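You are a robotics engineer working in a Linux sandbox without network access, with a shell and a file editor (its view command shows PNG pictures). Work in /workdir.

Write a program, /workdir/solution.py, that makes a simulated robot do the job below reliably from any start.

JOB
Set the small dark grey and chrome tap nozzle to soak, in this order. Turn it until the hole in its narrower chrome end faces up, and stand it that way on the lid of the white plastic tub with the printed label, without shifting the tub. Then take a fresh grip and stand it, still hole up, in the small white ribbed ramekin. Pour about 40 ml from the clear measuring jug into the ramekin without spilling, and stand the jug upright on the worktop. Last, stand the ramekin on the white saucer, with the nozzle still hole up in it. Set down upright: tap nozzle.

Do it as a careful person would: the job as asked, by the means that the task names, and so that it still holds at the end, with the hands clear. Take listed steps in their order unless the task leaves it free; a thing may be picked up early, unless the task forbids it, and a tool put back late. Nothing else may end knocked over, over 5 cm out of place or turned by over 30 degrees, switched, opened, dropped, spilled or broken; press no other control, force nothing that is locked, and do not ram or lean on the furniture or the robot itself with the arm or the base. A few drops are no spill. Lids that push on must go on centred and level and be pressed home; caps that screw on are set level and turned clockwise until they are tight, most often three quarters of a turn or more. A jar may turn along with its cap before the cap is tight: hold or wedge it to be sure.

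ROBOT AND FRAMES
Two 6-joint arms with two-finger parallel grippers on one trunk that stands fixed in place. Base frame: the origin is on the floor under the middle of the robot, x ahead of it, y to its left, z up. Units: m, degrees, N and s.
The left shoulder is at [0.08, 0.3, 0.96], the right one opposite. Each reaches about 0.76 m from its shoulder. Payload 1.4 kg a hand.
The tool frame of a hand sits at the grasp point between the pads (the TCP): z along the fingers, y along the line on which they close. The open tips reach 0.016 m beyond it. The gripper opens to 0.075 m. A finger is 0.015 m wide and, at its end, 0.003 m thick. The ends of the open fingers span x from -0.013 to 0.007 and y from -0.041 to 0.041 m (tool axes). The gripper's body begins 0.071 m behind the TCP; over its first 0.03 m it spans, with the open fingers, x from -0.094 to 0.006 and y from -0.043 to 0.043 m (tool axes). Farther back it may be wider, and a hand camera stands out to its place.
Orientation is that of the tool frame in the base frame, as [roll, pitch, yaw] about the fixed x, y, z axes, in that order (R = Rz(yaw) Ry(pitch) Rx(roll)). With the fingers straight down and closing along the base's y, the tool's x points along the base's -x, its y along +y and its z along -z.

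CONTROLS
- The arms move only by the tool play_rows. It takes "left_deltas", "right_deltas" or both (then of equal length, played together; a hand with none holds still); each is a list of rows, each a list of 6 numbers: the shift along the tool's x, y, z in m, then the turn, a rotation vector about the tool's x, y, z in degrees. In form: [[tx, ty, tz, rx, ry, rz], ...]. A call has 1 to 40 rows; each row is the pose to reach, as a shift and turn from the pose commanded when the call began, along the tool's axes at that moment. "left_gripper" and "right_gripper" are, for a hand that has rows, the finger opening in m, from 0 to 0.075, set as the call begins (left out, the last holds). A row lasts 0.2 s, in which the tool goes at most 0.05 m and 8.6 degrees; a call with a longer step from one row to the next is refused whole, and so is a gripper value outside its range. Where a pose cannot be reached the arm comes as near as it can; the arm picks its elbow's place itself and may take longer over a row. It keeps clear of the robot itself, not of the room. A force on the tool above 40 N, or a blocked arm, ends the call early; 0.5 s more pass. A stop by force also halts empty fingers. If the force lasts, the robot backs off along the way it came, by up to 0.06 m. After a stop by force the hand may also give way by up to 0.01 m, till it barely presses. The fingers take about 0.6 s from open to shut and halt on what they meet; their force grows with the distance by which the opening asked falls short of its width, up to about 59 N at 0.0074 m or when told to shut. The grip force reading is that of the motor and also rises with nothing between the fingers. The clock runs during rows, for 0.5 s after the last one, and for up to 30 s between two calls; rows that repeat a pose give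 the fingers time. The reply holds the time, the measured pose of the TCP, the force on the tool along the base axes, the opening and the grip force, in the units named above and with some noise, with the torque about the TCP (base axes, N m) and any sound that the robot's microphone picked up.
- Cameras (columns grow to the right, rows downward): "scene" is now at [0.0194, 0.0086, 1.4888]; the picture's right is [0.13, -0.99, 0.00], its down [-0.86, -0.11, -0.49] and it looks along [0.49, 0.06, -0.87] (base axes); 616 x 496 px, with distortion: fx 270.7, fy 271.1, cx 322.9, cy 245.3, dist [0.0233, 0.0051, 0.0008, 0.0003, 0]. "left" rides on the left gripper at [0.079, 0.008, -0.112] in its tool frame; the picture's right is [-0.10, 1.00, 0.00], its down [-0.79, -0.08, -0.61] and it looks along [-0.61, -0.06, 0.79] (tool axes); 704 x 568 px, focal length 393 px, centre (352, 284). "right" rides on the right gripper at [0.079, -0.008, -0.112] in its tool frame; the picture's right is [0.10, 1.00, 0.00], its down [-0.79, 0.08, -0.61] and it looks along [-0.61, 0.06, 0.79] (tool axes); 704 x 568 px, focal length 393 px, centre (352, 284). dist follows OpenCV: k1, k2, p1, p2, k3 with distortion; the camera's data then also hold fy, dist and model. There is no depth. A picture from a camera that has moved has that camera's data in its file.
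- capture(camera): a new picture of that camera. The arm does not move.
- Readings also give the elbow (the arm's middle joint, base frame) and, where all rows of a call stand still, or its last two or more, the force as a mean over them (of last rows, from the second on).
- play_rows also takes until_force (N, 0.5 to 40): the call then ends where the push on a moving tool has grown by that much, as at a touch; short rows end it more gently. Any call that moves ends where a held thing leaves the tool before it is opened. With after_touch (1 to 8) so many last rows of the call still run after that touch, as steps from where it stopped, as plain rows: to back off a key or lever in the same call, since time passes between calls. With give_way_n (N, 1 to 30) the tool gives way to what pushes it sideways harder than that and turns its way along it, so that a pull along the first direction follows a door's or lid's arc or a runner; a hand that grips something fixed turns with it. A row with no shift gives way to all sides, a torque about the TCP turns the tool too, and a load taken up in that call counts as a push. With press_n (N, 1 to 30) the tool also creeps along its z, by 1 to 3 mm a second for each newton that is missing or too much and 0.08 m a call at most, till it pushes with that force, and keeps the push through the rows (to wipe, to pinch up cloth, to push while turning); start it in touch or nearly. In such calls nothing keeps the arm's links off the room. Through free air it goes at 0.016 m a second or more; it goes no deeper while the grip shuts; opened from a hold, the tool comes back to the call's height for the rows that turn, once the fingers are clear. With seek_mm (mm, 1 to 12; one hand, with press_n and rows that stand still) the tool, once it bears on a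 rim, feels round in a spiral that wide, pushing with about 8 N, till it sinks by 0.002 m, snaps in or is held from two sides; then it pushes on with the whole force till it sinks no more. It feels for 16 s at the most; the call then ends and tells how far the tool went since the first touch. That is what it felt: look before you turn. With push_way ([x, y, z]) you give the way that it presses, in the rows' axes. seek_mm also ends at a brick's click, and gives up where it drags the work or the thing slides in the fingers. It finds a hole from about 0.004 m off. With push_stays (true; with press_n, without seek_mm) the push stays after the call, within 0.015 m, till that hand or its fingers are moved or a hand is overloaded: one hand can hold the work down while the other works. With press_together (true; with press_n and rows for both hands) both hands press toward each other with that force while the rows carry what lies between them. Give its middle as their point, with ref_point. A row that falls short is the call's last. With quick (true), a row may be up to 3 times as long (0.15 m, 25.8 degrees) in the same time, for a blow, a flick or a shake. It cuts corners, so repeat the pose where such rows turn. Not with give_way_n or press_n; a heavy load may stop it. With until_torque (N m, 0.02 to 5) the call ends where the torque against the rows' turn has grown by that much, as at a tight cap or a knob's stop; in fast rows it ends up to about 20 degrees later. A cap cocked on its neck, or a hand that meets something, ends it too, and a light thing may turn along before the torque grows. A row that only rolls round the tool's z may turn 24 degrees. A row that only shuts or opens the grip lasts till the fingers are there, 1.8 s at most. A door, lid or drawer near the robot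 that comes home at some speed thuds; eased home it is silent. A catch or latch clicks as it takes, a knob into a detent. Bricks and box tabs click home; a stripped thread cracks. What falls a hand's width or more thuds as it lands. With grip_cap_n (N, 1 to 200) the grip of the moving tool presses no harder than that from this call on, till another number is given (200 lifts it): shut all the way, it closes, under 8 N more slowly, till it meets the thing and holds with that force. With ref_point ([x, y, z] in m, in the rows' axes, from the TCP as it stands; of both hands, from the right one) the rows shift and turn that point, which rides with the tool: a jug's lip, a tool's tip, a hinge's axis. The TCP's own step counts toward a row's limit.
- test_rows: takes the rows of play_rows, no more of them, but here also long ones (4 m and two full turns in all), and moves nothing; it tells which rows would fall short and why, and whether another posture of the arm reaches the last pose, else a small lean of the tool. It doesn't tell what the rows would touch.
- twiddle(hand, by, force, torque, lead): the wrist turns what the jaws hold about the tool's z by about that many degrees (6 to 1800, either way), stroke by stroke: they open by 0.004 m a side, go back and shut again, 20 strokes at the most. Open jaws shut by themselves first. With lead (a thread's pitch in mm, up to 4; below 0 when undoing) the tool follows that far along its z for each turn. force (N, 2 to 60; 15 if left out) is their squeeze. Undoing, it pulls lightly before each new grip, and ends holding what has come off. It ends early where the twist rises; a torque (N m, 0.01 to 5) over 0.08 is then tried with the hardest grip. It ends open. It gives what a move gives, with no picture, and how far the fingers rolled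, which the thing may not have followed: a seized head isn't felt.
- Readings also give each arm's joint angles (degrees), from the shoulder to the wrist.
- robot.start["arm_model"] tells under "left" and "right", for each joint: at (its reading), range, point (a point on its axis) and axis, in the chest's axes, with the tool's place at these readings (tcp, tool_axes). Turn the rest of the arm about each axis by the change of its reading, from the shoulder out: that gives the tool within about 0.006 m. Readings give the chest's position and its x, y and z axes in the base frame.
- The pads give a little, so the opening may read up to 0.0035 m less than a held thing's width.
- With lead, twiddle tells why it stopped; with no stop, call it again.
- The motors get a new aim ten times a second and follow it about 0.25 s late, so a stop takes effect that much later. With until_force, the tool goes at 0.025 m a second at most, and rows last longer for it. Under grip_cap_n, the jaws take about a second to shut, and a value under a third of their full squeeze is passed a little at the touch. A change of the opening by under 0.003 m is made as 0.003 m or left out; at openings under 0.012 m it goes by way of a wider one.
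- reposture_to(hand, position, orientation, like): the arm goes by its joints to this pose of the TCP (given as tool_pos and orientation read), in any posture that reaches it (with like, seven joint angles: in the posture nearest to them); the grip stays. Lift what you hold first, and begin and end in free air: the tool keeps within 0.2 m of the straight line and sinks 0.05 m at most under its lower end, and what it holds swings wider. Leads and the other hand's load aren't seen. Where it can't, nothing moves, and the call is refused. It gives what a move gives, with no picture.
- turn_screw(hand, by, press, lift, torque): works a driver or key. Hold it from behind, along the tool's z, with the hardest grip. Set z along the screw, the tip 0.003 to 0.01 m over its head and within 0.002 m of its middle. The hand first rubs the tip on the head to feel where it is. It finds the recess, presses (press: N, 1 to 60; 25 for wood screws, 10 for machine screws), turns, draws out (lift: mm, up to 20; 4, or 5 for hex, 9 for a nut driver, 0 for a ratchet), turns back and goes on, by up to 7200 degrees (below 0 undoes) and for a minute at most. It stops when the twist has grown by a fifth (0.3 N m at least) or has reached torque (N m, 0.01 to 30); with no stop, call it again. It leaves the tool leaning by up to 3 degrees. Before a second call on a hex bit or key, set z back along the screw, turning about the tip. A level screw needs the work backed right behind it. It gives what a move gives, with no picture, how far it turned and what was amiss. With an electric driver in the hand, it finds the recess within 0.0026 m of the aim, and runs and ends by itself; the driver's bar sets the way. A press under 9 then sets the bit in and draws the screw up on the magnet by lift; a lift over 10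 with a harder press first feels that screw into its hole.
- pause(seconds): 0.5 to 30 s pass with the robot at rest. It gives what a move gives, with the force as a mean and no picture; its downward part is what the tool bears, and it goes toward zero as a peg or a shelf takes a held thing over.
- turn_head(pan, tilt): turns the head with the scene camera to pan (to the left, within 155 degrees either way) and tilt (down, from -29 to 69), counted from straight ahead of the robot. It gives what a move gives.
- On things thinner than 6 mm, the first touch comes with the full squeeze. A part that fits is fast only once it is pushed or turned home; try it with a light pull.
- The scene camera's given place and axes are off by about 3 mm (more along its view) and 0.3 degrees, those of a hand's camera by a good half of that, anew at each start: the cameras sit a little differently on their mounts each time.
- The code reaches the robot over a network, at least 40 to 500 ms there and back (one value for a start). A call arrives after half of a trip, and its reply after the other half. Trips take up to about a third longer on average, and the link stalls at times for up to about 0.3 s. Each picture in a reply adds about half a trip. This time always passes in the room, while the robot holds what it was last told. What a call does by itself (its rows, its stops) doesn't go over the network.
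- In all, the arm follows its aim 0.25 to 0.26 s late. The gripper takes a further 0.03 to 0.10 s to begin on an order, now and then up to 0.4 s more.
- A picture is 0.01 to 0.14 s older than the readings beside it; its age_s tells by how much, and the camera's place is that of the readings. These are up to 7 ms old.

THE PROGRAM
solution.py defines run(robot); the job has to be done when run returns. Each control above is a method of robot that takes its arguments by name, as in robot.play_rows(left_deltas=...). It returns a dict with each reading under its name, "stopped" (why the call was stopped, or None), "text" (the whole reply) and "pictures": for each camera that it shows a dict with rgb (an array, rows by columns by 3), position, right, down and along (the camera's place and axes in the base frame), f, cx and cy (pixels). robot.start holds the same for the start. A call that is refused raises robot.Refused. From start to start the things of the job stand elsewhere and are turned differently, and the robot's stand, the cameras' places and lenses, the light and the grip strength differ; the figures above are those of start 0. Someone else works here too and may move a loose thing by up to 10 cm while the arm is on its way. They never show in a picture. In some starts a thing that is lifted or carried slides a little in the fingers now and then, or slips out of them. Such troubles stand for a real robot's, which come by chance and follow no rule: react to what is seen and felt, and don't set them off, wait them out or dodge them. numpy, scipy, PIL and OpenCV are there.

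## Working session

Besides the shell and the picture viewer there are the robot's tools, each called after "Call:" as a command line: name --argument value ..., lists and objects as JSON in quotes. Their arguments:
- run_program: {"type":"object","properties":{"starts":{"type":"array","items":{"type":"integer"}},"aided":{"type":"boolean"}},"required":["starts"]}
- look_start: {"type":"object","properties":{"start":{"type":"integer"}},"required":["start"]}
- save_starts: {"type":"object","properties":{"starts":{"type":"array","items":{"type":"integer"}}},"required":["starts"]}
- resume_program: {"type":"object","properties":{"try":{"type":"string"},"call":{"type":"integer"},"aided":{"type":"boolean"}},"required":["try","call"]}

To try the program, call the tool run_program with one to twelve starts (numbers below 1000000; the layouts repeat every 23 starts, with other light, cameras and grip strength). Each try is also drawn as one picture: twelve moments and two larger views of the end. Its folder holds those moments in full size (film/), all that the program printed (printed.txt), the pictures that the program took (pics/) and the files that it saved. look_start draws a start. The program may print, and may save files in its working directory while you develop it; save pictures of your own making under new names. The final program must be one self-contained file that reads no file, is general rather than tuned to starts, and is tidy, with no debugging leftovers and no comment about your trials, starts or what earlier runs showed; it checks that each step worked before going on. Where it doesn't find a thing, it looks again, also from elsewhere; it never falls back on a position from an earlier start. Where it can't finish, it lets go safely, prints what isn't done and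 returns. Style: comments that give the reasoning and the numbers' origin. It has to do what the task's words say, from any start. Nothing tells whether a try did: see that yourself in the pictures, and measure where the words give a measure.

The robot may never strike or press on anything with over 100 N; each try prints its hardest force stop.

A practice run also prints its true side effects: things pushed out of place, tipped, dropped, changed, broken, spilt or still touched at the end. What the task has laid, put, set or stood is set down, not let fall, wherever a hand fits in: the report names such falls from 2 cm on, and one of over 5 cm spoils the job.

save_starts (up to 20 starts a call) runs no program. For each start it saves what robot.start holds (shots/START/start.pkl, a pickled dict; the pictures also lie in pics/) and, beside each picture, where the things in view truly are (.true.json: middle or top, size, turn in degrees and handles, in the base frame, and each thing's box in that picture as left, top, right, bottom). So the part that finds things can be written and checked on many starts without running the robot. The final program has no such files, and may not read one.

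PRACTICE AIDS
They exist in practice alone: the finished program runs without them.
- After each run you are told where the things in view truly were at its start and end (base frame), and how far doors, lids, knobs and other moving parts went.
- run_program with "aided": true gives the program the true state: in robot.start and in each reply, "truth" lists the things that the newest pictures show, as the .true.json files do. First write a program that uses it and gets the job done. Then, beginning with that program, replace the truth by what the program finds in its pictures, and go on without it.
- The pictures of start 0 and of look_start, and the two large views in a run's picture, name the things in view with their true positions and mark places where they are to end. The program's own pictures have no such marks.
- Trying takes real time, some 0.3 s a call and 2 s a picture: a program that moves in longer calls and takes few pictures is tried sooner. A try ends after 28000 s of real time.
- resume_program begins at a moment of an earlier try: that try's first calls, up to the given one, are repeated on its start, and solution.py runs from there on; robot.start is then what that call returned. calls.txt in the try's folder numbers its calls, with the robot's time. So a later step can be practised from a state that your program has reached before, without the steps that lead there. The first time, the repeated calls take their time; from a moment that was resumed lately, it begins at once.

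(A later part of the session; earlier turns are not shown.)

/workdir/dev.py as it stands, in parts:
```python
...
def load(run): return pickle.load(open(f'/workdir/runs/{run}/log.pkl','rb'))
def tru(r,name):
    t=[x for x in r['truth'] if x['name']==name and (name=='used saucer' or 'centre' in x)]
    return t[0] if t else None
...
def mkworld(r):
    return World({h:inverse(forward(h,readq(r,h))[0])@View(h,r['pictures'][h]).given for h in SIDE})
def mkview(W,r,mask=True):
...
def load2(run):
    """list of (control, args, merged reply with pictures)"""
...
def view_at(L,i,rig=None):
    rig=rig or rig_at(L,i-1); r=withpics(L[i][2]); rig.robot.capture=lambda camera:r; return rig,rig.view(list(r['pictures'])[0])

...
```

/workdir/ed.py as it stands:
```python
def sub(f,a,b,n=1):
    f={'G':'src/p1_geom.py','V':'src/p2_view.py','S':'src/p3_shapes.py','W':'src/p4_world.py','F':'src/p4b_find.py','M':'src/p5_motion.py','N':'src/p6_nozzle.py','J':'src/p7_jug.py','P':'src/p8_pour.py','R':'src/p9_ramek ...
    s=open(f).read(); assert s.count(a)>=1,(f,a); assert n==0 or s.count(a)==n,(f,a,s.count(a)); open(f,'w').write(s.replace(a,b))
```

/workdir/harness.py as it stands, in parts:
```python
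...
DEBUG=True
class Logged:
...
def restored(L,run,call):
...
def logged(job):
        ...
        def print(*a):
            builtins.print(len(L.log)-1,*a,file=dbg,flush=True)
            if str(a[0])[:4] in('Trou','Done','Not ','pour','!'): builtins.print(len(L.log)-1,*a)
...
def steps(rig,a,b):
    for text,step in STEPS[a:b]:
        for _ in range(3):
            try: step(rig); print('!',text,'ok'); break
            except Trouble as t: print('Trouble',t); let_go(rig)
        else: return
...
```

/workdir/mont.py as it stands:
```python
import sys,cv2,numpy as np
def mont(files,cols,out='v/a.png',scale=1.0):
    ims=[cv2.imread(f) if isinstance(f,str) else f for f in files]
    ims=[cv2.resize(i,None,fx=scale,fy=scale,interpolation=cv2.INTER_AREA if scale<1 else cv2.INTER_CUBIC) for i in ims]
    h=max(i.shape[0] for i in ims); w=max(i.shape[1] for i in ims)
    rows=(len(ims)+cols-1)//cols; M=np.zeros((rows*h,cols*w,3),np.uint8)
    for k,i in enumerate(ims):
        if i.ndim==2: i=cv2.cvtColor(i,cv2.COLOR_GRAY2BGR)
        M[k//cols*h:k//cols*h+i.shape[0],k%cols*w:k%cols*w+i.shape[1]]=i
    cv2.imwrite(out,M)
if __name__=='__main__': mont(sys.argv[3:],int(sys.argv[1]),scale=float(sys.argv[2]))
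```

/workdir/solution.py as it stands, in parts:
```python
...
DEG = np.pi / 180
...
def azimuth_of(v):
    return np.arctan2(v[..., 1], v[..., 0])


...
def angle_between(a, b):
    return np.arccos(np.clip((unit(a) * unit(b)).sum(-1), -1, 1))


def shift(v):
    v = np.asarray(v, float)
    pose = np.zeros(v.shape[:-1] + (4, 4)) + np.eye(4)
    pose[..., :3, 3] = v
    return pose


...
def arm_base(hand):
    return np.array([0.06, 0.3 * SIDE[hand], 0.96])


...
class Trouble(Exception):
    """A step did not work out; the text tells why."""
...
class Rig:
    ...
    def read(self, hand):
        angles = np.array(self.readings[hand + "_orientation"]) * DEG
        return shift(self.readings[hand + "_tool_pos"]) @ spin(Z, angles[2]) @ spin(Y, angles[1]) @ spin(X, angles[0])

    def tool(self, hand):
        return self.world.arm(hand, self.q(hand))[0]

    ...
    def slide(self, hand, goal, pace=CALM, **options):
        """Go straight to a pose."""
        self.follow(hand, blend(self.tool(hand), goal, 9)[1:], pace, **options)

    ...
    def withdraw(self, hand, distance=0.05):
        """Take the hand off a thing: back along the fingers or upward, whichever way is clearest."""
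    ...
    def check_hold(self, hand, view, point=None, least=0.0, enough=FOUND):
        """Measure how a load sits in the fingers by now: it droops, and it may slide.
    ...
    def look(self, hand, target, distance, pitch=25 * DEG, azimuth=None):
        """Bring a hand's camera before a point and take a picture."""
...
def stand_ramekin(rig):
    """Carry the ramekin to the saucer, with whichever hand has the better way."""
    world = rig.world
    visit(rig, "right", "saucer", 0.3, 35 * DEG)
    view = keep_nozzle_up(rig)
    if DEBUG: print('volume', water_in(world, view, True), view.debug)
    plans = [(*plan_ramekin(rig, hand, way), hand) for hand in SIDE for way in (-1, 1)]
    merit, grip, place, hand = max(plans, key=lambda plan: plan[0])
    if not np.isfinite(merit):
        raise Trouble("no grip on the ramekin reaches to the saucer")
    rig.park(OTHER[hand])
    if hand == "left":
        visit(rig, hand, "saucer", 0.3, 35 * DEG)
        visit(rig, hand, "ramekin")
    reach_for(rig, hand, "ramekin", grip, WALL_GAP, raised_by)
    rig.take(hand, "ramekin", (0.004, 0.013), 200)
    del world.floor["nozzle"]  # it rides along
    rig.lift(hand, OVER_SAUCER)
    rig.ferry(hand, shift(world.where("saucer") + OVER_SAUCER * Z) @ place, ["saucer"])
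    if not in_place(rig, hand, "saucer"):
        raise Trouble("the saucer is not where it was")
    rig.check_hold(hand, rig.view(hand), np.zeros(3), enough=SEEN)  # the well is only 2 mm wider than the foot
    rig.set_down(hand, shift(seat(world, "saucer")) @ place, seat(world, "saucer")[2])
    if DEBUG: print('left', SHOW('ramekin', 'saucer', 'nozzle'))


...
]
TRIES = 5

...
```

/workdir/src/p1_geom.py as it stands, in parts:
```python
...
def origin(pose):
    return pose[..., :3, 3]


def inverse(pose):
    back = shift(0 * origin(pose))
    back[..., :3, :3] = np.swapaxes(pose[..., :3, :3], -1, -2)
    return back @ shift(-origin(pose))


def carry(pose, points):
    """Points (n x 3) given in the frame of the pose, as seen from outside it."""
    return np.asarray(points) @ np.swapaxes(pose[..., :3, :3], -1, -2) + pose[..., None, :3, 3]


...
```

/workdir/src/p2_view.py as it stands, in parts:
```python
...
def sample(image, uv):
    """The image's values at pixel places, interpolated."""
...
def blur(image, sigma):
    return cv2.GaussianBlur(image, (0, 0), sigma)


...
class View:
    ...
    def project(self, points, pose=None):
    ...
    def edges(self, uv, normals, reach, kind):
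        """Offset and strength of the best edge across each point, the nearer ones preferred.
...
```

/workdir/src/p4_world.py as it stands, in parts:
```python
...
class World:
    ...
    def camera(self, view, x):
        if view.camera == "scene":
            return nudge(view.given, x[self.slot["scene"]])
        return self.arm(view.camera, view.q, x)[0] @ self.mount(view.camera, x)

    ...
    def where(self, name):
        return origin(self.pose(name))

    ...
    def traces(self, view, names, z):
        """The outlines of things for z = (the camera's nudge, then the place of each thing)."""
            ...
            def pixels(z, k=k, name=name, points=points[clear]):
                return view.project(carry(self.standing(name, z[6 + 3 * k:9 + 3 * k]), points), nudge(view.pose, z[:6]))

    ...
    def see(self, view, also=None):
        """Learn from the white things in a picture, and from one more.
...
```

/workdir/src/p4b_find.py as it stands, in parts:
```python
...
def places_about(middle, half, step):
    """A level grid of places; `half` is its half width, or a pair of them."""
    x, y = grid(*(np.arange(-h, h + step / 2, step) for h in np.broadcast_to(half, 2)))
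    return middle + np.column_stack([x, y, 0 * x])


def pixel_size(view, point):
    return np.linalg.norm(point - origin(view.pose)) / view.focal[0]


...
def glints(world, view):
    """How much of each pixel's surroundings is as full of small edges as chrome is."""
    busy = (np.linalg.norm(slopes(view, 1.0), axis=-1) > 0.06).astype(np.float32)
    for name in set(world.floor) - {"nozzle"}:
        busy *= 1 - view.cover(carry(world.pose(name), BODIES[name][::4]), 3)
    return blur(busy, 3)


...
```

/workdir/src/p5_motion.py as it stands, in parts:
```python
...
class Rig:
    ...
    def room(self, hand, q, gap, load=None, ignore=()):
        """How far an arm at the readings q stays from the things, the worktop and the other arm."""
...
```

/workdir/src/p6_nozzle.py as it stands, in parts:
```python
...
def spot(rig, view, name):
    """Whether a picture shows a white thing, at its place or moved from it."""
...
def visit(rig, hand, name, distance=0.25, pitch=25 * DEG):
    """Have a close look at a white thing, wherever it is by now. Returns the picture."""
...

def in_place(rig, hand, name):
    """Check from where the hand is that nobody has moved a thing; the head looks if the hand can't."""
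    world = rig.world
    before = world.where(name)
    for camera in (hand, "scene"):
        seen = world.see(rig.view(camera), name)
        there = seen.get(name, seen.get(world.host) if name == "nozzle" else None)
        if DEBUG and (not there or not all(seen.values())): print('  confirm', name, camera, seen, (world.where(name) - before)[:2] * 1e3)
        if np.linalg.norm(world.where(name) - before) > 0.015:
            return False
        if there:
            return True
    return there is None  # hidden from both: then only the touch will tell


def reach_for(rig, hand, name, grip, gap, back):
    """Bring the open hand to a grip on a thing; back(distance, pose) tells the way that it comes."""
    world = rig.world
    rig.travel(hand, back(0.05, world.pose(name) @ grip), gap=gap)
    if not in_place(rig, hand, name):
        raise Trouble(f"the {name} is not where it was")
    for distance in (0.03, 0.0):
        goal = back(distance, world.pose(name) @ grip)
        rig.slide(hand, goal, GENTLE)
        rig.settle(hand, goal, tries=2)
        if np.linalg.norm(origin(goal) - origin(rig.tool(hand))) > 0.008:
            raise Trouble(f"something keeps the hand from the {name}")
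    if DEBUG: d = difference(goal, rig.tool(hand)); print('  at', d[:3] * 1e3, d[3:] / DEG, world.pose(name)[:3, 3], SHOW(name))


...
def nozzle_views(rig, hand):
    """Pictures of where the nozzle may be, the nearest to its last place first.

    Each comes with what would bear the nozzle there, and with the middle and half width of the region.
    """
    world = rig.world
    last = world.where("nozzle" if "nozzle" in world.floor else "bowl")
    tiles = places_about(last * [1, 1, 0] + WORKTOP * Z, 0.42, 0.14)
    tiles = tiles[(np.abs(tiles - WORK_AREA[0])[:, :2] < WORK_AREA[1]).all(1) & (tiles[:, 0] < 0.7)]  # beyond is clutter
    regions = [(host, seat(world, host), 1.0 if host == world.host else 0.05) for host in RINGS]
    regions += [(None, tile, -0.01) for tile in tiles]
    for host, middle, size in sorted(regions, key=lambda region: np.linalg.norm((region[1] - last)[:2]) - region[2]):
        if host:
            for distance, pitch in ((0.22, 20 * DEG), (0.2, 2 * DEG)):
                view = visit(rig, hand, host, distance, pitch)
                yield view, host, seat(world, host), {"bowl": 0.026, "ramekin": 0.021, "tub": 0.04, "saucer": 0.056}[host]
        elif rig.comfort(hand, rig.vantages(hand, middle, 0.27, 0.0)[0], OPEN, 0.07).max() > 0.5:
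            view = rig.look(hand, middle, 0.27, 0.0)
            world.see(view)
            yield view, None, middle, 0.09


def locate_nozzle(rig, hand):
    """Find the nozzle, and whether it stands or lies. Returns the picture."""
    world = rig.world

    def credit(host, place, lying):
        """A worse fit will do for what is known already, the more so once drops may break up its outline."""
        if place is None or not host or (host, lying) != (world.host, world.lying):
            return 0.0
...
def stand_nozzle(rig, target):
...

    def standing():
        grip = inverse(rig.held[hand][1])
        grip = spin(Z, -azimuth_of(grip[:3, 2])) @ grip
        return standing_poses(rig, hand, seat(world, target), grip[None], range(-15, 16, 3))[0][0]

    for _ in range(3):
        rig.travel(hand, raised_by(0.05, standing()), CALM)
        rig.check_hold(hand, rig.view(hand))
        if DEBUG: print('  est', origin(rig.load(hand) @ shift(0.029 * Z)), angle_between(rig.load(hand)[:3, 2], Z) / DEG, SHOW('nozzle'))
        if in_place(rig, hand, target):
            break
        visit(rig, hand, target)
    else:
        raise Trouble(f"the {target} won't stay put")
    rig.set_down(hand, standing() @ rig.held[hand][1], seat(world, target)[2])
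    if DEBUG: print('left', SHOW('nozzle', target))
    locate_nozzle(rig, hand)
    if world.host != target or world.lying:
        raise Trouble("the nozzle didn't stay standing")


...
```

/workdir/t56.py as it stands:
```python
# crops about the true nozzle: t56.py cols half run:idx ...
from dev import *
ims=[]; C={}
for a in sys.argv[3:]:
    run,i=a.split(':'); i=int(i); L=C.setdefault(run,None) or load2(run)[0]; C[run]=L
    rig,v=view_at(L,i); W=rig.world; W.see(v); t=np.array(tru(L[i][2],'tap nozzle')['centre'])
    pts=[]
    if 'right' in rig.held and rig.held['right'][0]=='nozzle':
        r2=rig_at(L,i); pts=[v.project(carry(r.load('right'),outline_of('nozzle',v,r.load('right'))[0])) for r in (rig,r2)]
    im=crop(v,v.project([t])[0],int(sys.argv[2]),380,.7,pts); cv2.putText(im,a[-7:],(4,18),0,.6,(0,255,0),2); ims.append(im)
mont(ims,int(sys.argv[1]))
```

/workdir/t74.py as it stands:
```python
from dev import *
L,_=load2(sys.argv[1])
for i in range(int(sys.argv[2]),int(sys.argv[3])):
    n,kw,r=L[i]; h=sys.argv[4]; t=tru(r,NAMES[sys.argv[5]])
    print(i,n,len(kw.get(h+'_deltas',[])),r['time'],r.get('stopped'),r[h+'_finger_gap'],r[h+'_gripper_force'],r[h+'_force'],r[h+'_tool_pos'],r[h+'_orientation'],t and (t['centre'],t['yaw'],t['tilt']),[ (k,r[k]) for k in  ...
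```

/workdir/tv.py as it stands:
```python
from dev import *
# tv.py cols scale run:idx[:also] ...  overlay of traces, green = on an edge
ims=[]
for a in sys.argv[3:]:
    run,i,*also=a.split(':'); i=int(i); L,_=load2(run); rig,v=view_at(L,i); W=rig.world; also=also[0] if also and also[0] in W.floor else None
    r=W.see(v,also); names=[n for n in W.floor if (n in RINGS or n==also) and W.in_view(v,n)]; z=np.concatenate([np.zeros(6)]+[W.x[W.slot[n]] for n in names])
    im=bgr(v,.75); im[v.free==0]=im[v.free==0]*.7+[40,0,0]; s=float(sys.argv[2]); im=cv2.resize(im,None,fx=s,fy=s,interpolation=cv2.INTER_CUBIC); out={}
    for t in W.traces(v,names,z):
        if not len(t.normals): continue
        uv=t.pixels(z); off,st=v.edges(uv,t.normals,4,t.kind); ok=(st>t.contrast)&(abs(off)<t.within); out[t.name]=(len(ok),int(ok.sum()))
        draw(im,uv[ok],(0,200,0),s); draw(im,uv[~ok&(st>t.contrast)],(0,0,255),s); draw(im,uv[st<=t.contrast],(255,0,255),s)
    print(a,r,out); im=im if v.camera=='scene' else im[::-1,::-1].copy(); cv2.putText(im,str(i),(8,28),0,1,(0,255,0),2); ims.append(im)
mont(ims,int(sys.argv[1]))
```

```bash
cd /workdir && for d in runs/025* runs/030*; do grep -H confirm $d/dbg.txt | sed 's/runs.\(...\)_start\(...\).dbg.txt:/\2 /; s/\[.*//; s/True/T/g; s/False/F/g'; done | tr -d "'" | awk '{printf "%s | ", $0} END {print ""}' | sed 's/ confirm//g' | fold -w 4000
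```

```text
118 30   nozzle right {bowl: F, nozzle: T}  | 118 40   tub right {bowl: T, saucer: T, ramekin: T}  | 118 41   tub scene {bowl: T, saucer: T}  | 118 134   jug left {}  | 119 30   nozzle right {bowl: F, nozzle: T}  | 119 40   tub right {bowl: T, saucer: T, ramekin: T}  | 119 41   tub scene {bowl: T, saucer: T}  | 119 114   jug left {}  | 120 30   nozzle right {bowl: F, nozzle: T}  | 120 45   nozzle right {bowl: F}  | 120 55   tub right {saucer: T, ramekin: T}  | 120 137   jug left {}  | 121 41   tub right {bowl: T, saucer: T}  | 121 42   tub scene {bowl: T}  | 121 92   jug left {}  | 122 30   nozzle right {bowl: F, nozzle: T}  | 122 43   tub right {bowl: T, saucer: T}  | 122 44   tub scene {bowl: T}  | 122 115   jug left {}  | 123 30   nozzle right {bowl: F, nozzle: T}  | 123 39   tub right {bowl: T, saucer: T, ramekin: T}  | 123 40   tub scene {bowl: T, saucer: T}  | 123 90   jug left {}  | 124 30   nozzle right {bowl: F, nozzle: T}  | 124 40   tub right {bowl: T, saucer: T, ramekin: T}  | 124 41   tub scene {bowl: T}  | 124 115   jug left {}  | 125 30   nozzle right {bowl: F, nozzle: T}  | 125 40   tub right {bowl: T, saucer: T, ramekin: T}  | 125 41   tub scene {bowl: T, saucer: T}  | 125 114   jug left {}  | 126 30   nozzle right {bowl: F, nozzle: T}  | 126 39   tub right {bowl: T, saucer: T}  | 126 40   tub scene {bowl: T}  | 126 116   jug left {}  | 127 30   nozzle right {bowl: F, nozzle: T}  | 127 39   tub right {bowl: T, saucer: T}  | 127 40   tub scene {bowl: T}  | 127 113   jug left {}  | 128 30   nozzle right {bowl: F, nozzle: T}  | 128 43   tub right {bowl: T, saucer: T, ramekin: T}  | 128 44   tub scene {bowl: T}  | 128 96   jug left {}  | 128 97   jug scene {bowl: T, saucer: T, tub: T, ramekin: T}  | 129 41   tub right {bowl: T, saucer: T}  | 129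 42   tub scene {bowl: T}  | 129 118   jug left {}  | 130 30   nozzle right {bowl: F, nozzle: T}  | 130 41   tub right {bowl: T, saucer: T, ramekin: T}  | 130 42   tub scene {bowl: T, saucer: T}  | 130 114   jug left {}  | 131 30   nozzle right {bowl: F}  | 131 40   tub right {bowl: T, saucer: T, ramekin: T}  | 131 41   tub scene {bowl: T}  | 131 92   jug left {}  | 132 30   nozzle right {bowl: F, nozzle: T}  | 132 41   tub right {bowl: T, saucer: T}  | 132 42   tub scene {bowl: T, ramekin: T}  | 132 126   jug left {}  | 132 127   jug scene {bowl: T, saucer: T, tub: T, ramekin: T}  | 133 33   nozzle right {bowl: F, nozzle: T}  | 133 43   tub right {bowl: T, saucer: T, ramekin: T}  | 133 44   tub scene {bowl: T}  | 133 94   jug left {}  | 134 30   nozzle right {bowl: F, nozzle: T}  | 134 41   tub right {bowl: T, saucer: T}  | 134 42   tub scene {bowl: T}  | 134 120   jug left {}  | 135 30   nozzle right {bowl: F, nozzle: T}  | 135 41   tub right {bowl: T, saucer: T}  | 135 42   tub scene {bowl: T, ramekin: T}  | 135 93   jug left {saucer: T, ramekin: T, jug: F}  | 135 117   jug left {}  | 
```

```bash
cd /workdir && python tv.py 3 .75 031_start131:30:nozzle 031_start131:31:nozzle 031_start137:60 031_start137:61 031_start136:44:nozzle 031_start137:48:nozzle
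```

```text
031_start131:30:nozzle {'bowl': False, 'nozzle': False} {'bowl': (132, 0), 'nozzle': (44, 0)}
031_start131:31:nozzle {'saucer': True, 'tub': True, 'ramekin': True} {'bowl': (35, 1), 'saucer': (32, 32), 'tub': (28, 27), 'ramekin': (32, 32), 'nozzle': (46, 10)}
031_start137:60 {'saucer': True, 'ramekin': True} {'saucer': (128, 128), 'ramekin': (75, 73)}
031_start137:61 {'saucer': True, 'ramekin': True} {'saucer': (30, 30), 'tub': (23, 5), 'ramekin': (32, 32)}
031_start136:44:nozzle {'bowl': True, 'nozzle': False} {'bowl': (147, 106), 'nozzle': (80, 46)}
031_start137:48:nozzle {'bowl': False} {'bowl': (140, 5), 'nozzle': (16, 2)}
```

View /workdir/v/a.png

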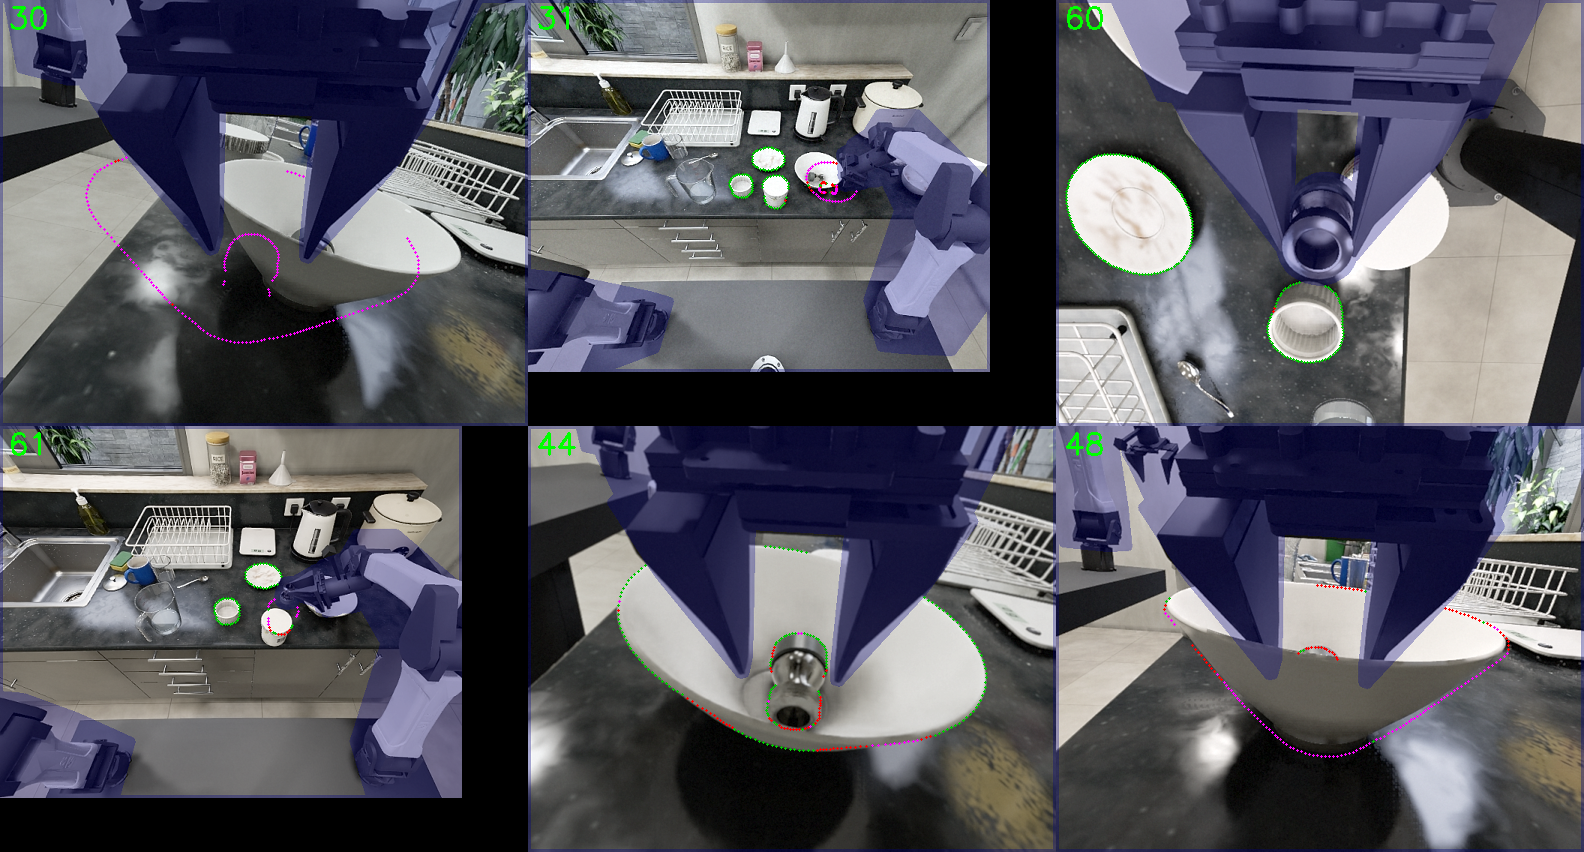

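```bash
cd /workdir && cat > t89.py <<'E'
from dev import *
# evidence at the confirm moments
import re
for d in sorted(sum([glob.glob('runs/'+a+'*') for a in sys.argv[1:]],[])):
    L,_=load2(d[5:]); out=[]
    for l in open(d+'/dbg.txt'):
        w=l.split()
        if w[1]!='confirm': continue
        i=int(w[0]); name=w[2]; todo=[i]+([i+1] if w[3]!='scene' and L[i+1][0]=='capture' and 'scene' in L[i+1][2]['pictures'] else [])
        if w[3]=='scene': continue
        s=f'{name[:3]}@{i}'
        for j in todo:
            rig,v=view_at(L,j); W=rig.world; W.see(v,name); names=[name]+([W.host] if name=='nozzle' and W.host else [])
            for n in names:
                z=np.append(np.zeros(6),W.x[W.slot[n]]); ts=W.traces(v,[n],z); N=sum(len(t.normals) for t in ts); H=0;H2=0
                for t in ts:
                    if len(t.normals):
                        off,st=v.edges(t.pixels(z),t.normals,8,t.kind); H+=((abs(off)<t.within)&(st>t.contrast)).sum(); H2+=((abs(off)<max(2,.004/pixel_size(v,W.where(n))))&(st>t.contrast)).sum()
                s+=f' {v.camera[0]}{n[0]}{H}/{N}'
        out.append(s)
    print(d[-3:],' | '.join(out),flush=True)
E
cat > t90.py <<'E'
from dev import *
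for d in sorted(glob.glob('runs/0[123]*')):
    try: log,_=pickle.load(open(d+'/log.pkl','rb'))
    except Exception: continue
    last={}
    for i,(n,kw,r) in enumerate(log):
        for t in r.get('truth',[]):
            if 'centre' not in t: continue
            c=np.array(t['centre']); k=t['name']
            if k in last and np.linalg.norm(c-last[k])>.015 and k not in('tap nozzle','measuring jug','ramekin'): print(d,i,k,last[k],c)
            elif k in last and np.linalg.norm(c-last[k])>.015 and min(r.get('left_finger_gap',1),r.get('right_finger_gap',1))>.04 and 'left_finger_gap' in r and min(log[i-1][2].get('left_finger_gap',1),log[i-1][2].get('right_finger_gap',1))>.04: print(d,i,k,last[k],c)
            last[k]=c
E
python t89.py 030 031 > o1.txt & python t90.py | head -30; wait; cat o1.txt
```

```text
runs/017_start17 35 tap nozzle [ 0.533 -0.134  0.974] [ 0.536 -0.16   0.974]
runs/018_start17 35 tap nozzle [ 0.533 -0.134  0.974] [ 0.536 -0.16   0.974]
runs/025_start118 73 tap nozzle [ 0.439 -0.042  0.974] [ 0.448 -0.075  0.974]
runs/025_start120 208 teaspoon [0.685 0.205 0.857] [0.727 0.219 0.857]
runs/031_start131 32 tap nozzle [ 0.553 -0.201  0.877] [ 0.546 -0.189  0.887]
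runs/031_start131 35 tap nozzle [ 0.542 -0.185  0.887] [ 0.541 -0.2    0.89 ]
runs/031_start131 35 noodle bowl [ 0.544 -0.189  0.903] [ 0.542 -0.21   0.904]
runs/031_start131 38 noodle bowl [ 0.556 -0.208  0.903] [ 0.576 -0.2    0.903]
runs/031_start137 32 tap nozzle [ 0.553 -0.303  0.879] [ 0.533 -0.301  0.884]
runs/031_start137 33 noodle bowl [ 0.533 -0.3    0.901] [ 0.512 -0.299  0.904]
runs/031_start137 36 tap nozzle [ 0.524 -0.299  0.893] [ 0.542 -0.3    0.876]
runs/031_start137 36 noodle bowl [ 0.512 -0.299  0.904] [ 0.547 -0.299  0.892]
runs/031_start137 68 tap nozzle [ 0.47  -0.138  0.973] [ 0.49  -0.151  0.868]
126 noz@30 rn39/49 rb38/129 | tub@39 rt0/0 st0/0 | jug@116 lj6/63 sj98/120
127 noz@30 rn38/50 rb35/138 | tub@39 rt0/0 st0/0 | jug@113 lj46/68 sj81/97
128 noz@30 rn39/51 rb31/138 | tub@43 rt0/0 st0/0 | jug@96 lj5/64 sj0/0
129 tub@41 rt0/0 st0/0 | jug@118 lj2/68 sj65/94
130 noz@30 rn42/53 rb55/146 | tub@41 rt0/0 st0/0 | jug@114 lj35/61 sj89/120
131 noz@30 rn15/38 rb39/148 sn27/41 sb29/30 | tub@40 rt3/4 st0/0 | jug@92 lj27/63 sj69/110
132 noz@30 rn42/56 rb43/134 | tub@41 rt0/0 st0/0 | jug@126 lj13/62 sj0/0
133 noz@33 rn34/49 rb14/142 | tub@43 rt0/0 st0/0 | jug@94 lj12/65 sj81/99
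134 noz@30 rn43/56 rb38/138 | tub@41 rt0/0 st0/0 | jug@120 lj19/62 sj93/96
135 noz@30 rn44/53 rb41/154 | tub@41 rt0/0 st0/0 | jug@93 lj22/89 sj45/55 | jug@117 lj29/62 sj80/104
131 noz@30 rn0/44 rb0/132 sn6/46 sb1/35
136 noz@30 rn0/81 rb0/141 sn0/41 sb2/35 | noz@44 rn44/80 rb105/147 sn21/40 sb30/36 | noz@75 rn25/52 rb117/172 sn3/10 sb26/31 | noz@93 rn29/60 rb120/172 sn6/13 sb26/34
137 noz@30 rn1/57 rb4/128 sn2/47 sb0/39 | noz@48 rn2/16 rb5/140 sn22/36 sb32/36 | tub@60 rt0/20 st5/23
```

```bash
cd /workdir && for r in "60 63" "81 84" "100 103"; do python t74.py 031_start136 $r right nozzle | cut -c1-330; done; python t56.py 4 110 031_start137:80 031_start137:95 031_start137:98 031_start137:104 031_start137:74 031_start137:77 031_start137:83 031_start137:86
```

```text
60 play_rows 2 159.5 None 0.0316 36.4 [-2.1, 0.4, 0.3] [0.5014, -0.4216, 0.8818] [-171.3, 19.0, -91.0] ([0.504, -0.402, 0.876], 158.0, 95) []
61 play_rows 8 162.1 None 0.0316 36.7 [8.6, -3.3, -0.8] [0.4943, -0.4352, 0.9181] [-171.6, 19.0, -90.9] ([0.497, -0.413, 0.911], 159.0, 95) []
62 play_rows 40 165.9 stopped in row 10 (right hand): the held thing left the tool; the commanded pose is now the measured one 0.0 3.3 [-0.1, 0.7, 0.3] [0.4943, -0.4357, 0.9946] [-162.0, 15.4, -88.1] ([0.498, -0.391, 0.887], -111.0, 0) []
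81 play_rows 2 208.9 None 0.0312 33.6 [0.4, -0.8, 0.4] [0.4945, -0.3894, 0.9036] [-177.8, 33.8, 174.1] ([0.498, -0.392, 0.887], -112.0, 0) []
82 play_rows 13 212.5 None 0.0308 32.0 [-1.3, 0.6, -4.6] [0.4932, -0.3888, 0.9307] [-177.9, 33.2, 174.1] ([0.497, -0.391, 0.914], -114.0, 1) []
83 play_rows 31 215.9 stopped in row 12 (right hand): the held thing left the tool; the commanded pose is now the measured one 0.0072 0.0 [2.3, -0.5, 0.9] [0.4851, -0.3616, 1.0089] [-176.9, 42.3, 177.8] ([0.501, -0.4, 0.887], -121.0, 0) []
100 play_rows 2 253.9 None 0.0312 34.0 [-0.1, -0.5, 1.5] [0.497, -0.3977, 0.9026] [-178.0, 33.7, 174.7] ([0.501, -0.4, 0.887], -121.0, 0) []
101 play_rows 15 257.9 None 0.0304 32.9 [-0.6, 0.4, -2.7] [0.497, -0.3975, 0.9318] [-178.1, 33.7, 174.4] ([0.501, -0.399, 0.892], -116.0, 1) []
102 play_rows 32 263.1 stopped in row 17 (right hand): the held thing left the tool; the commanded pose is now the measured one 0.0 43.7 [-1.1, 0.4, 0.3] [0.4735, -0.3159, 1.0176] [-177.1, 40.4, -175.4] ([0.503, -0.402, 0.876], 179.0, 95) []
```

View /workdir/v/a.png

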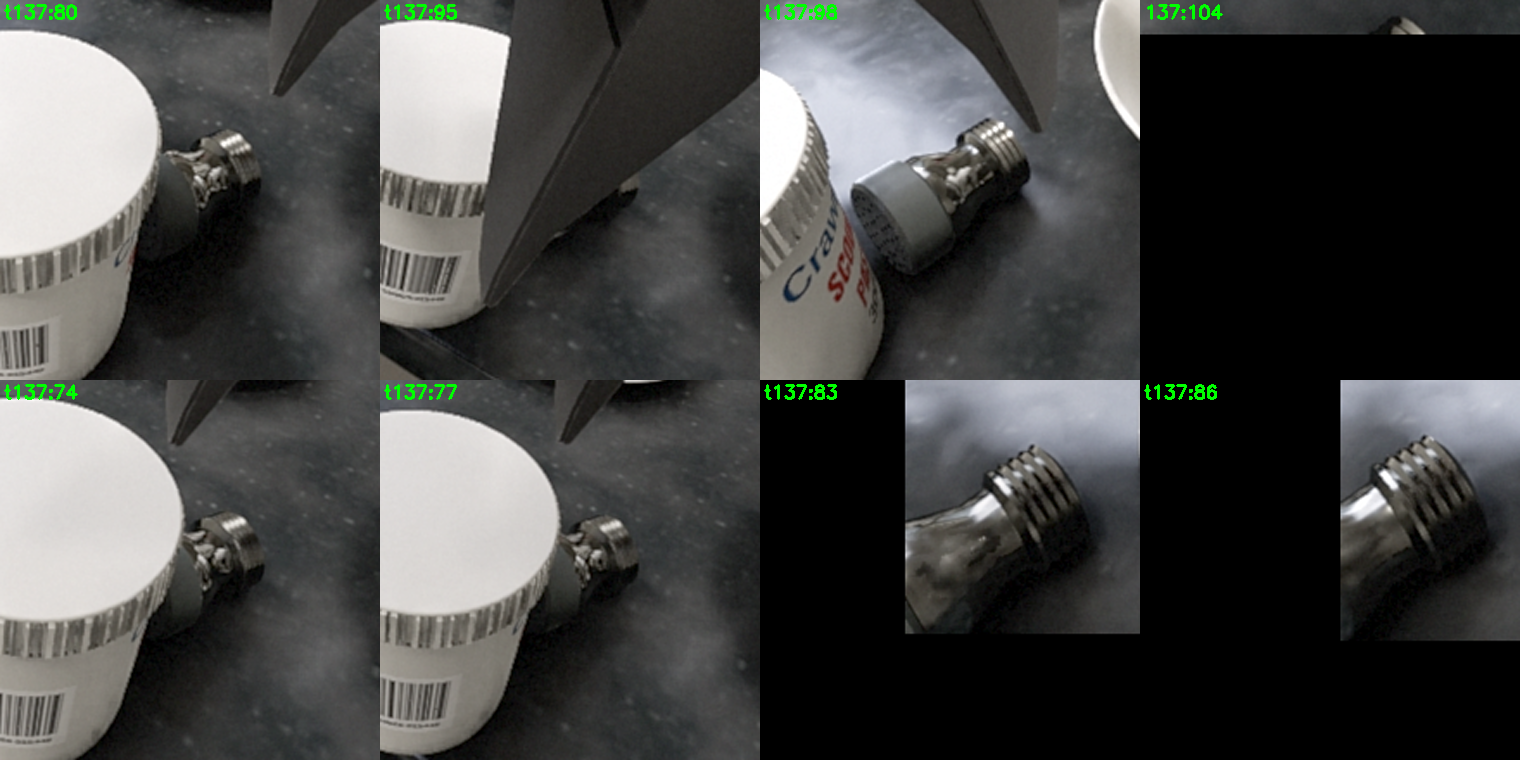

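```bash
cd /workdir && ls runs | tail -22 | tr '\n' ' '; cat > t91.py <<'E'
from dev import *
import dev
ims=[]
for run,hi in [(d[5:],160) for d in sorted(glob.glob('runs/023_start117')+glob.glob('runs/031_start137')+glob.glob('runs/02[6-9]*'))]:
    try: L,_=load2(run)
    except Exception as e: print(run,e); continue
    for l in open(f'runs/{run}/dbg.txt'):
        w=l.split()
        if w[1:3]!=['nozzle','None'] or int(w[0])>hi: continue
        i=int(w[0])
        try: rig,v=view_at(L,i)
        except Exception as e: continue
        W=rig.world; W.see(v); t=tru(L[i][2],'tap nozzle')
        if not t or t['centre'][2]>.873: continue
        t=np.array(t['centre'])
        P=places_about(np.array([.5,0,.868]),(.16,.5),.004); P=P[(carry(inverse(v.pose),P)[:,2]>.05)&(np.linalg.norm(P-origin(v.pose),axis=1)<.38)]
        P=P[W.room(P[:,None],.012,['nozzle','worktop'])>0]
        b=glints(W,v); b=blur(b,.006/pixel_size(v,np.array([*origin(v.pose)[:2]+.05,.87]))); s=sample(b,v.project(P)); d=np.linalg.norm((P-t)[:,:2],axis=1)
        far=d>.05; k=np.argmax(s*far)
        print(run,i,'true',np.round((s*(d<.03)).max(),2),'vis',sample(v.free,v.project([t]))[0],'other',round(s[k],2),P[k].round(2)[:2],flush=True)
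E
python t91.py
```

```text
025_start118 025_start119 025_start120 025_start121 025_start122 025_start123 025_start124 025_start125 029_start117 030_start126 030_start127 030_start128 030_start129 030_start130 030_start131 030_start132 030_start133 030_start134 030_start135 031_start131 031_start136 031_start137 023_start117 64 true 0.71 vis 1 other 0.67 [0.35 0.01]
023_start117 79 true 0.42 vis 0 other 0.5 [ 0.38 -0.01]
023_start117 82 true 0.53 vis 1 other 0.62 [ 0.34 -0.02]
023_start117 85 true 0.0 vis 0 other 0.54 [0.66 0.1 ]
023_start117 88 true 0.0 vis 0 other 0.44 [0.66 0.09]
023_start117 91 true 0.55 vis 1 other 0.51 [ 0.38 -0.1 ]
023_start117 94 true 0.77 vis 1 other 0.54 [0.34 0.08]
023_start117 97 true 0.0 vis 0 other 0.28 [0.59 0.03]
023_start117 100 true 0.0 vis 0 other 0.43 [0.38 0.17]
023_start117 109 true 0.0 vis 0 other 0.44 [ 0.38 -0.2 ]
023_start117 112 true 0.0 vis 0 other 0.48 [0.35 0.19]
023_start117 121 true 0.0 vis 1 other 0.51 [ 0.35 -0.46]
023_start117 124 true 0.0 vis 0 other 0.29 [ 0.62 -0.17]
023_start117 127 true 0.0 vis 0 other 0.34 [0.36 0.25]
023_start117 130 true 0.0 vis 0 other 0.16 [ 0.42 -0.44]
023_start117 133 true 0.0 vis 0 other 0.52 [ 0.38 -0.27]
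023_start117 136 true 0.0 vis 0 other 0.2 [ 0.63 -0.19]
023_start117 143 true 0.71 vis 1 other 0.69 [0.35 0.01]
023_start117 158 true 0.44 vis 0 other 0.51 [ 0.38 -0.  ]
029_start117 64 true 0.74 vis 1 other 0.67 [0.35 0.01]
029_start117 67 true 0.71 vis 1 other 0.67 [0.36 0.08]
029_start117 73 true 0.71 vis 1 other 0.52 [ 0.34 -0.  ]
029_start117 76 true 0.71 vis 1 other 0.65 [0.36 0.08]
029_start117 96 true 0.82 vis 1 other 0.64 [ 0.35 -0.08]
029_start117 99 true 0.79 vis 1 other 0.64 [ 0.34 -0.08]
031_start137 80 true 0.76 vis 1 other 0.56 [0.36 0.05]
031_start137 95 true 0.15 vis 0 other 0.5 [ 0.38 -0.06]
031_start137 98 true 0.77 vis 1 other 0.36 [ 0.38 -0.16]
031_start137 101 true 0.23 vis 0 other 0.67 [0.35 0.03]
031_start137 104 true 0.0 vis 0 other 0.21 [ 0.62 -0.07]
031_start137 113 true 0.61 vis 1 other 0.55 [ 0.37 -0.17]
031_start137 116 true 0.0 vis 0 other 0.53 [0.38 0.09]
031_start137 119 true 0.78 vis 0 other 0.43 [ 0.61 -0.11]
031_start137 122 true 0.0 vis 0 other 0.24 [0.65 0.12]
031_start137 125 true 0.0 vis 0 other 0.24 [ 0.48 -0.2 ]
031_start137 128 true 0.0 vis 0 other 0.52 [0.36 0.13]
031_start137 131 true 0.0 vis 0 other 0.5 [ 0.38 -0.24]
031_start137 134 true 0.0 vis 0 other 0.44 [0.38 0.09]
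031_start137 137 true 0.0 vis 0 other 0.08 [ 0.58 -0.49]
031_start137 140 true 0.0 vis 0 other 0.6 [0.37 0.18]
031_start137 143 true 0.0 vis 0 other 0.22 [ 0.49 -0.4 ]
031_start137 146 true 0.0 vis 0 other 0.44 [0.35 0.22]
031_start137 149 true 0.0 vis 0 other 0.46 [ 0.35 -0.43]
031_start137 152 true 0.0 vis 0 other 0.35 [0.36 0.25]
031_start137 155 true 0.0 vis 0 other 0.17 [ 0.65 -0.38]
```

```bash
cd /workdir && cat > m6.py <<'E'
from ed import sub
s=open('src/p6_nozzle.py').read()
a=s.index('def in_place'); b=s.index('def reach_for')
new='''def in_place(rig, hand, name, steps=2):
    """Check that nobody has moved a thing that the hand is about to touch.

    The hand looks, then the head. If neither sees it there, the hand steps back, as it may hide it.
    """
    world = rig.world
    before, start = world.where(name), rig.tool(hand)
    verdicts = []
    for step in range(steps + 1):
        if step:
            rig.withdraw(hand, 0.07)
        for camera in (hand, "scene"):
            seen = world.see(rig.view(camera), name)
            verdicts += [seen[thing] for thing in (name, name == "nozzle" and world.host) if thing in seen]
            if DEBUG and (not any(verdicts) or step or camera != hand): print('  confirm', name, camera, step, seen, (world.where(name) - before)[:2] * 1e3)
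            if np.linalg.norm(world.where(name) - before) > 0.015:
                return False
            if any(verdicts):
                break
        if any(verdicts):
            break
    if verdicts and not any(verdicts):
        return False
    if step:
        rig.slide(hand, start)
    return True  # or it was hidden all along: then only the touch will tell


'''
open('src/p6_nozzle.py','w').write(s[:a]+new+s[b:])
sub('N','''        rig.check_hold(hand, rig.view(hand))
        if DEBUG: print('  est', origin(rig.load(hand) @ shift(0.029 * Z)), angle_between(rig.load(hand)[:3, 2], Z) / DEG, SHOW('nozzle'))
        if in_place(rig, hand, target):
            break
        visit(rig, hand, target)
    else:
        raise Trouble(f"the {target} won't stay put")
''','''        if in_place(rig, hand, target):
            break
        if not spot(rig, rig.view("scene"), target):
            visit(rig, hand, target)
    else:
        raise Trouble(f"the {target} won't stay put")
    rig.check_hold(hand, rig.view(hand))
    if DEBUG: print('  est', origin(rig.load(hand) @ shift(0.029 * Z)), angle_between(rig.load(hand)[:3, 2], Z) / DEG, SHOW('nozzle'))
''')
sub('N','''            yield view, None, middle, 0.09
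''','''            yield view, None, middle, 0.09
            # Its band may be hidden or in shadow, but the chrome glints: by 0.7 and more, as little else does.
            spots = places_about(middle, 0.16, 0.004)
            shine = sample(blur(glints(world, view), 8), view.project(spots + 0.02 * Z))
            for aside in (-50 * DEG, 50 * DEG) if shine.max() > 0.65 else ():
                middle = spots[shine.argmax()]
                view = rig.look(hand, middle, 0.24, -10 * DEG, azimuth_of(middle - arm_base(hand)) + aside)
                world.see(view)
                yield view, None, middle, 0.05
''')
sub('R','''if not in_place(rig, hand, "saucer"):''','''if not in_place(rig, hand, "saucer", steps=0):  # the water stays low''')
sub('R','TRIES = 5','TRIES = 8')
E
python m6.py; cat e13.py; cat > e15.py <<'E'
def job(L):
    rig=restored(L,'031_start137',68); rig.swaying=False
    steps(rig,1,2)
run=logged(job)
E
cat src/p*.py harness.py e15.py > solution.py; python -c "import solution"
```

```text
def job(L):
    rig=restored(L,'023_start117',57); rig.swaying=False
    print('!',rig.held,rig.world.floor,rig.world.host,SHOW('nozzle'))
    let_go(rig)
    steps(rig,2,3)
run=logged(job)
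```

Call:
resume_program --try "031_start137" --call 68 --aided true

```text
start 137: the program ran to its end; ended at 718 s after 267 calls; force stops 0; side effects: none; picture: runs/032_start137/film.png
truly, at the start (base frame, m): tap nozzle middle [0.555, -0.302, 0.876], turned 159.0 degrees; tub lid middle [0.423, -0.109, 0.936], turned 118.0 degrees; ramekin top [0.512, 0.054, 0.858], turned 122.0 degrees; measuring jug middle [0.463, 0.276, 0.922], turned 160.0 degrees; ramekin middle [0.512, 0.054, 0.873], turned 122.0 degrees; right worktop top [0.72, -0.15, 0.85], turned -90.0 degrees; used saucer top [0.709, -0.09, 0.856], turned 118.0 degrees; scouring paste tub middle [0.423, -0.109, 0.896], turned 118.0 degrees; noodle bowl middle [0.55, -0.3, 0.892], turned -90.0 degrees; mug middle [0.695, 0.42, 0.897], turned 145.0 degrees; sink plug middle [0.688, 0.533, 0.865], turned -90.0 degrees; tumbler middle [0.715, 0.325, 0.896], turned -90.0 degrees; top drawer middle [0.674, 0.25, 0.734], slid to 0.0 (shut 0.0, open 0.575); teaspoon middle [0.685, 0.205, 0.857], turned -68.0 degrees; left food cupboard door middle [0.429, -0.251, 0.486], turned to 0.0 degrees (shut 0.0, open 108.0); second drawer middle [0.674, 0.25, 0.6], slid to 0.0 (shut 0.0, open 0.575)
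truly, at the end (base frame, m): tap nozzle middle [0.49, -0.151, 0.868], turned 45.0 degrees; tub lid middle [0.423, -0.109, 0.936], turned 118.0 degrees; ramekin top [0.512, 0.054, 0.858], turned 122.0 degrees; measuring jug middle [0.463, 0.276, 0.922], turned 160.0 degrees; ramekin middle [0.512, 0.054, 0.873], turned 122.0 degrees; right worktop top [0.72, -0.15, 0.85], turned -90.0 degrees; used saucer top [0.709, -0.09, 0.856], turned 118.0 degrees; scouring paste tub middle [0.423, -0.109, 0.896], turned 118.0 degrees; saucer middle [0.709, -0.09, 0.86], turned 118.0 degrees; noodle bowl middle [0.538, -0.303, 0.892], turned -89.0 degrees; teaspoon middle [0.685, 0.205, 0.857], turned -68.0 degrees; kitchen scale tare button middle [0.875, -0.129, 0.869], slid to -0.0 (shut 0.0, open 0.002)
truly, parts that move: top drawer slides from 0 (shut) to 575 (open) mm: 0 at the start, 0 to 0 on the way, 0 at the end; left food cupboard door turns from 0 (shut) to 108 (open) degrees: 0 at the start, 0 to 0 on the way, 0 at the end; second drawer slides from 0 (shut) to 575 (open) mm: 0 at the start, 0 to 0 on the way, 0 at the end; kettle switch turns from 0 (shut) to 14 (open) degrees: 0 at the start, 0 to 0 on the way, 0 at the end; kettle lid turns from 0 (shut) to 82 (open) degrees: -0 at the start, -0 to -0 on the way, -0 at the end; electric pot heat dial turns from 210 (shut) to 0 (open) degrees: 210 at the start, 210 to 210 on the way, 210 at the end; kitchen scale tare button slides from 0 (shut) to 2 (open) mm: -0 at the start, -0 to -0 on the way, -0 at the end
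158 Trouble the right hand can't get a view
243 Trouble the right hand can't get a view
334 Trouble the right hand can't get a view
```

```bash
cd /workdir && sed 's/np.float64//g; s/array//g; s/nozzle:.*//' runs/032_start137/dbg.txt | cut -c1-170 | head -18; ls runs/032_start137/pics | wc -l;  python t56.py 4 110 032_start137:86 032_start137:89 032_start137:92 032_start137:95
```

```text
77 nozzle tub [ 0.4245 -0.1077  0.945 ] [((0.1), ([ 0.4668, -0.0896, -0.0021])), (0.0, None)] 
80 nozzle tub [ 0.4245 -0.1077  0.945 ] [(0.0, None), (0.0, None)] 
83 nozzle None [ 0.4678 -0.1341  0.85  ] [((0.39), ([ 0.4072, -0.1422, -0.0195])), ((0.23), ([ 0.5077, -0.1456,  1.0173]))] 
86 nozzle None [ 0.5078 -0.1581  0.85  ] [((0.16), ([ 0.5074, -0.2088, -0.0012])), (0.0, None)] 
89 nozzle None [ 0.5078 -0.1581  0.85  ] [((0.29), ([ 0.4828, -0.1224,  0.0079])), ((0.61), ([ 0.4913, -0.1511, -0.513 ]))] 
92 nozzle None [ 0.4913 -0.1511  0.85  ] [((0.24), ([ 0.4603, -0.1554,  0.0022])), ((0.36), ([ 0.5094, -0.1492,  0.7241]))] 
95 nozzle bowl [ 0.5411 -0.3008  0.857 ] [(0.0, None), (0.0, None)] 
98 nozzle bowl [ 0.5411 -0.3008  0.857 ] [(0.0, None), (0.0, None)] 
101 nozzle ramekin [0.5127 0.0559 0.858 ] [((0.47), ([0.5049, 0.0414, 0.0036])), ((0.61), ([0.5244, 0.0422, 3.1103]))] 
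104 nozzle ramekin [0.5127 0.0559 0.858 ] [((0.56), ([0.5128, 0.0382, 0.0108])), ((0.54), ([0.5205, 0.0487, 2.858 ]))] 
107 nozzle None [ 0.3278 -0.1341  0.85  ] [((0.36), ([ 0.3889, -0.0608, -0.0039])), ((0.41), ([ 0.3868, -0.0693,  2.2323]))] 
110 nozzle None [ 0.4678 -0.2741  0.85  ] [((0.2), ([ 0.5108, -0.1958,  0.0093])), ((0.39), ([ 0.4889, -0.1846, -2.2911]))] 
113 nozzle None [ 0.5078 -0.1581  0.85  ] [((0.11), ([ 0.5478, -0.2081, -0.0023])), (0.0, None)] 
116 nozzle None [ 0.5078 -0.1581  0.85  ] [((0.26), ([ 0.4696, -0.1139,  0.0043])), ((0.66), ([ 0.4914, -0.1515, -0.5223]))] 
119 nozzle None [ 0.4914 -0.1515  0.85  ] [((0.26), ([ 0.4605, -0.1552, -0.0029])), ((0.39), ([ 0.509 , -0.1499,  0.7007]))] 
122 nozzle None [0.4678 0.0059 0.85  ] [((0.43), ([ 0.4928,  0.0692, -0.0067])), ((0.25), ([ 0.4987,  0.0102, -2.0735]))] 
125 nozzle None [0.3518 0.0299 0.85  ] [((0.17), ([0.4002, 0.0795, 0.002 ])), ((0.11), ([0.3495, 0.0182, 1.4194]))] 
128 nozzle None [0.3518 0.0299 0.85  ] [((0.25), ([0.3273, 0.0011, 0.0078])), ((0.33), ([ 0.3403,  0.011 , -3.1441]))] 
176
```

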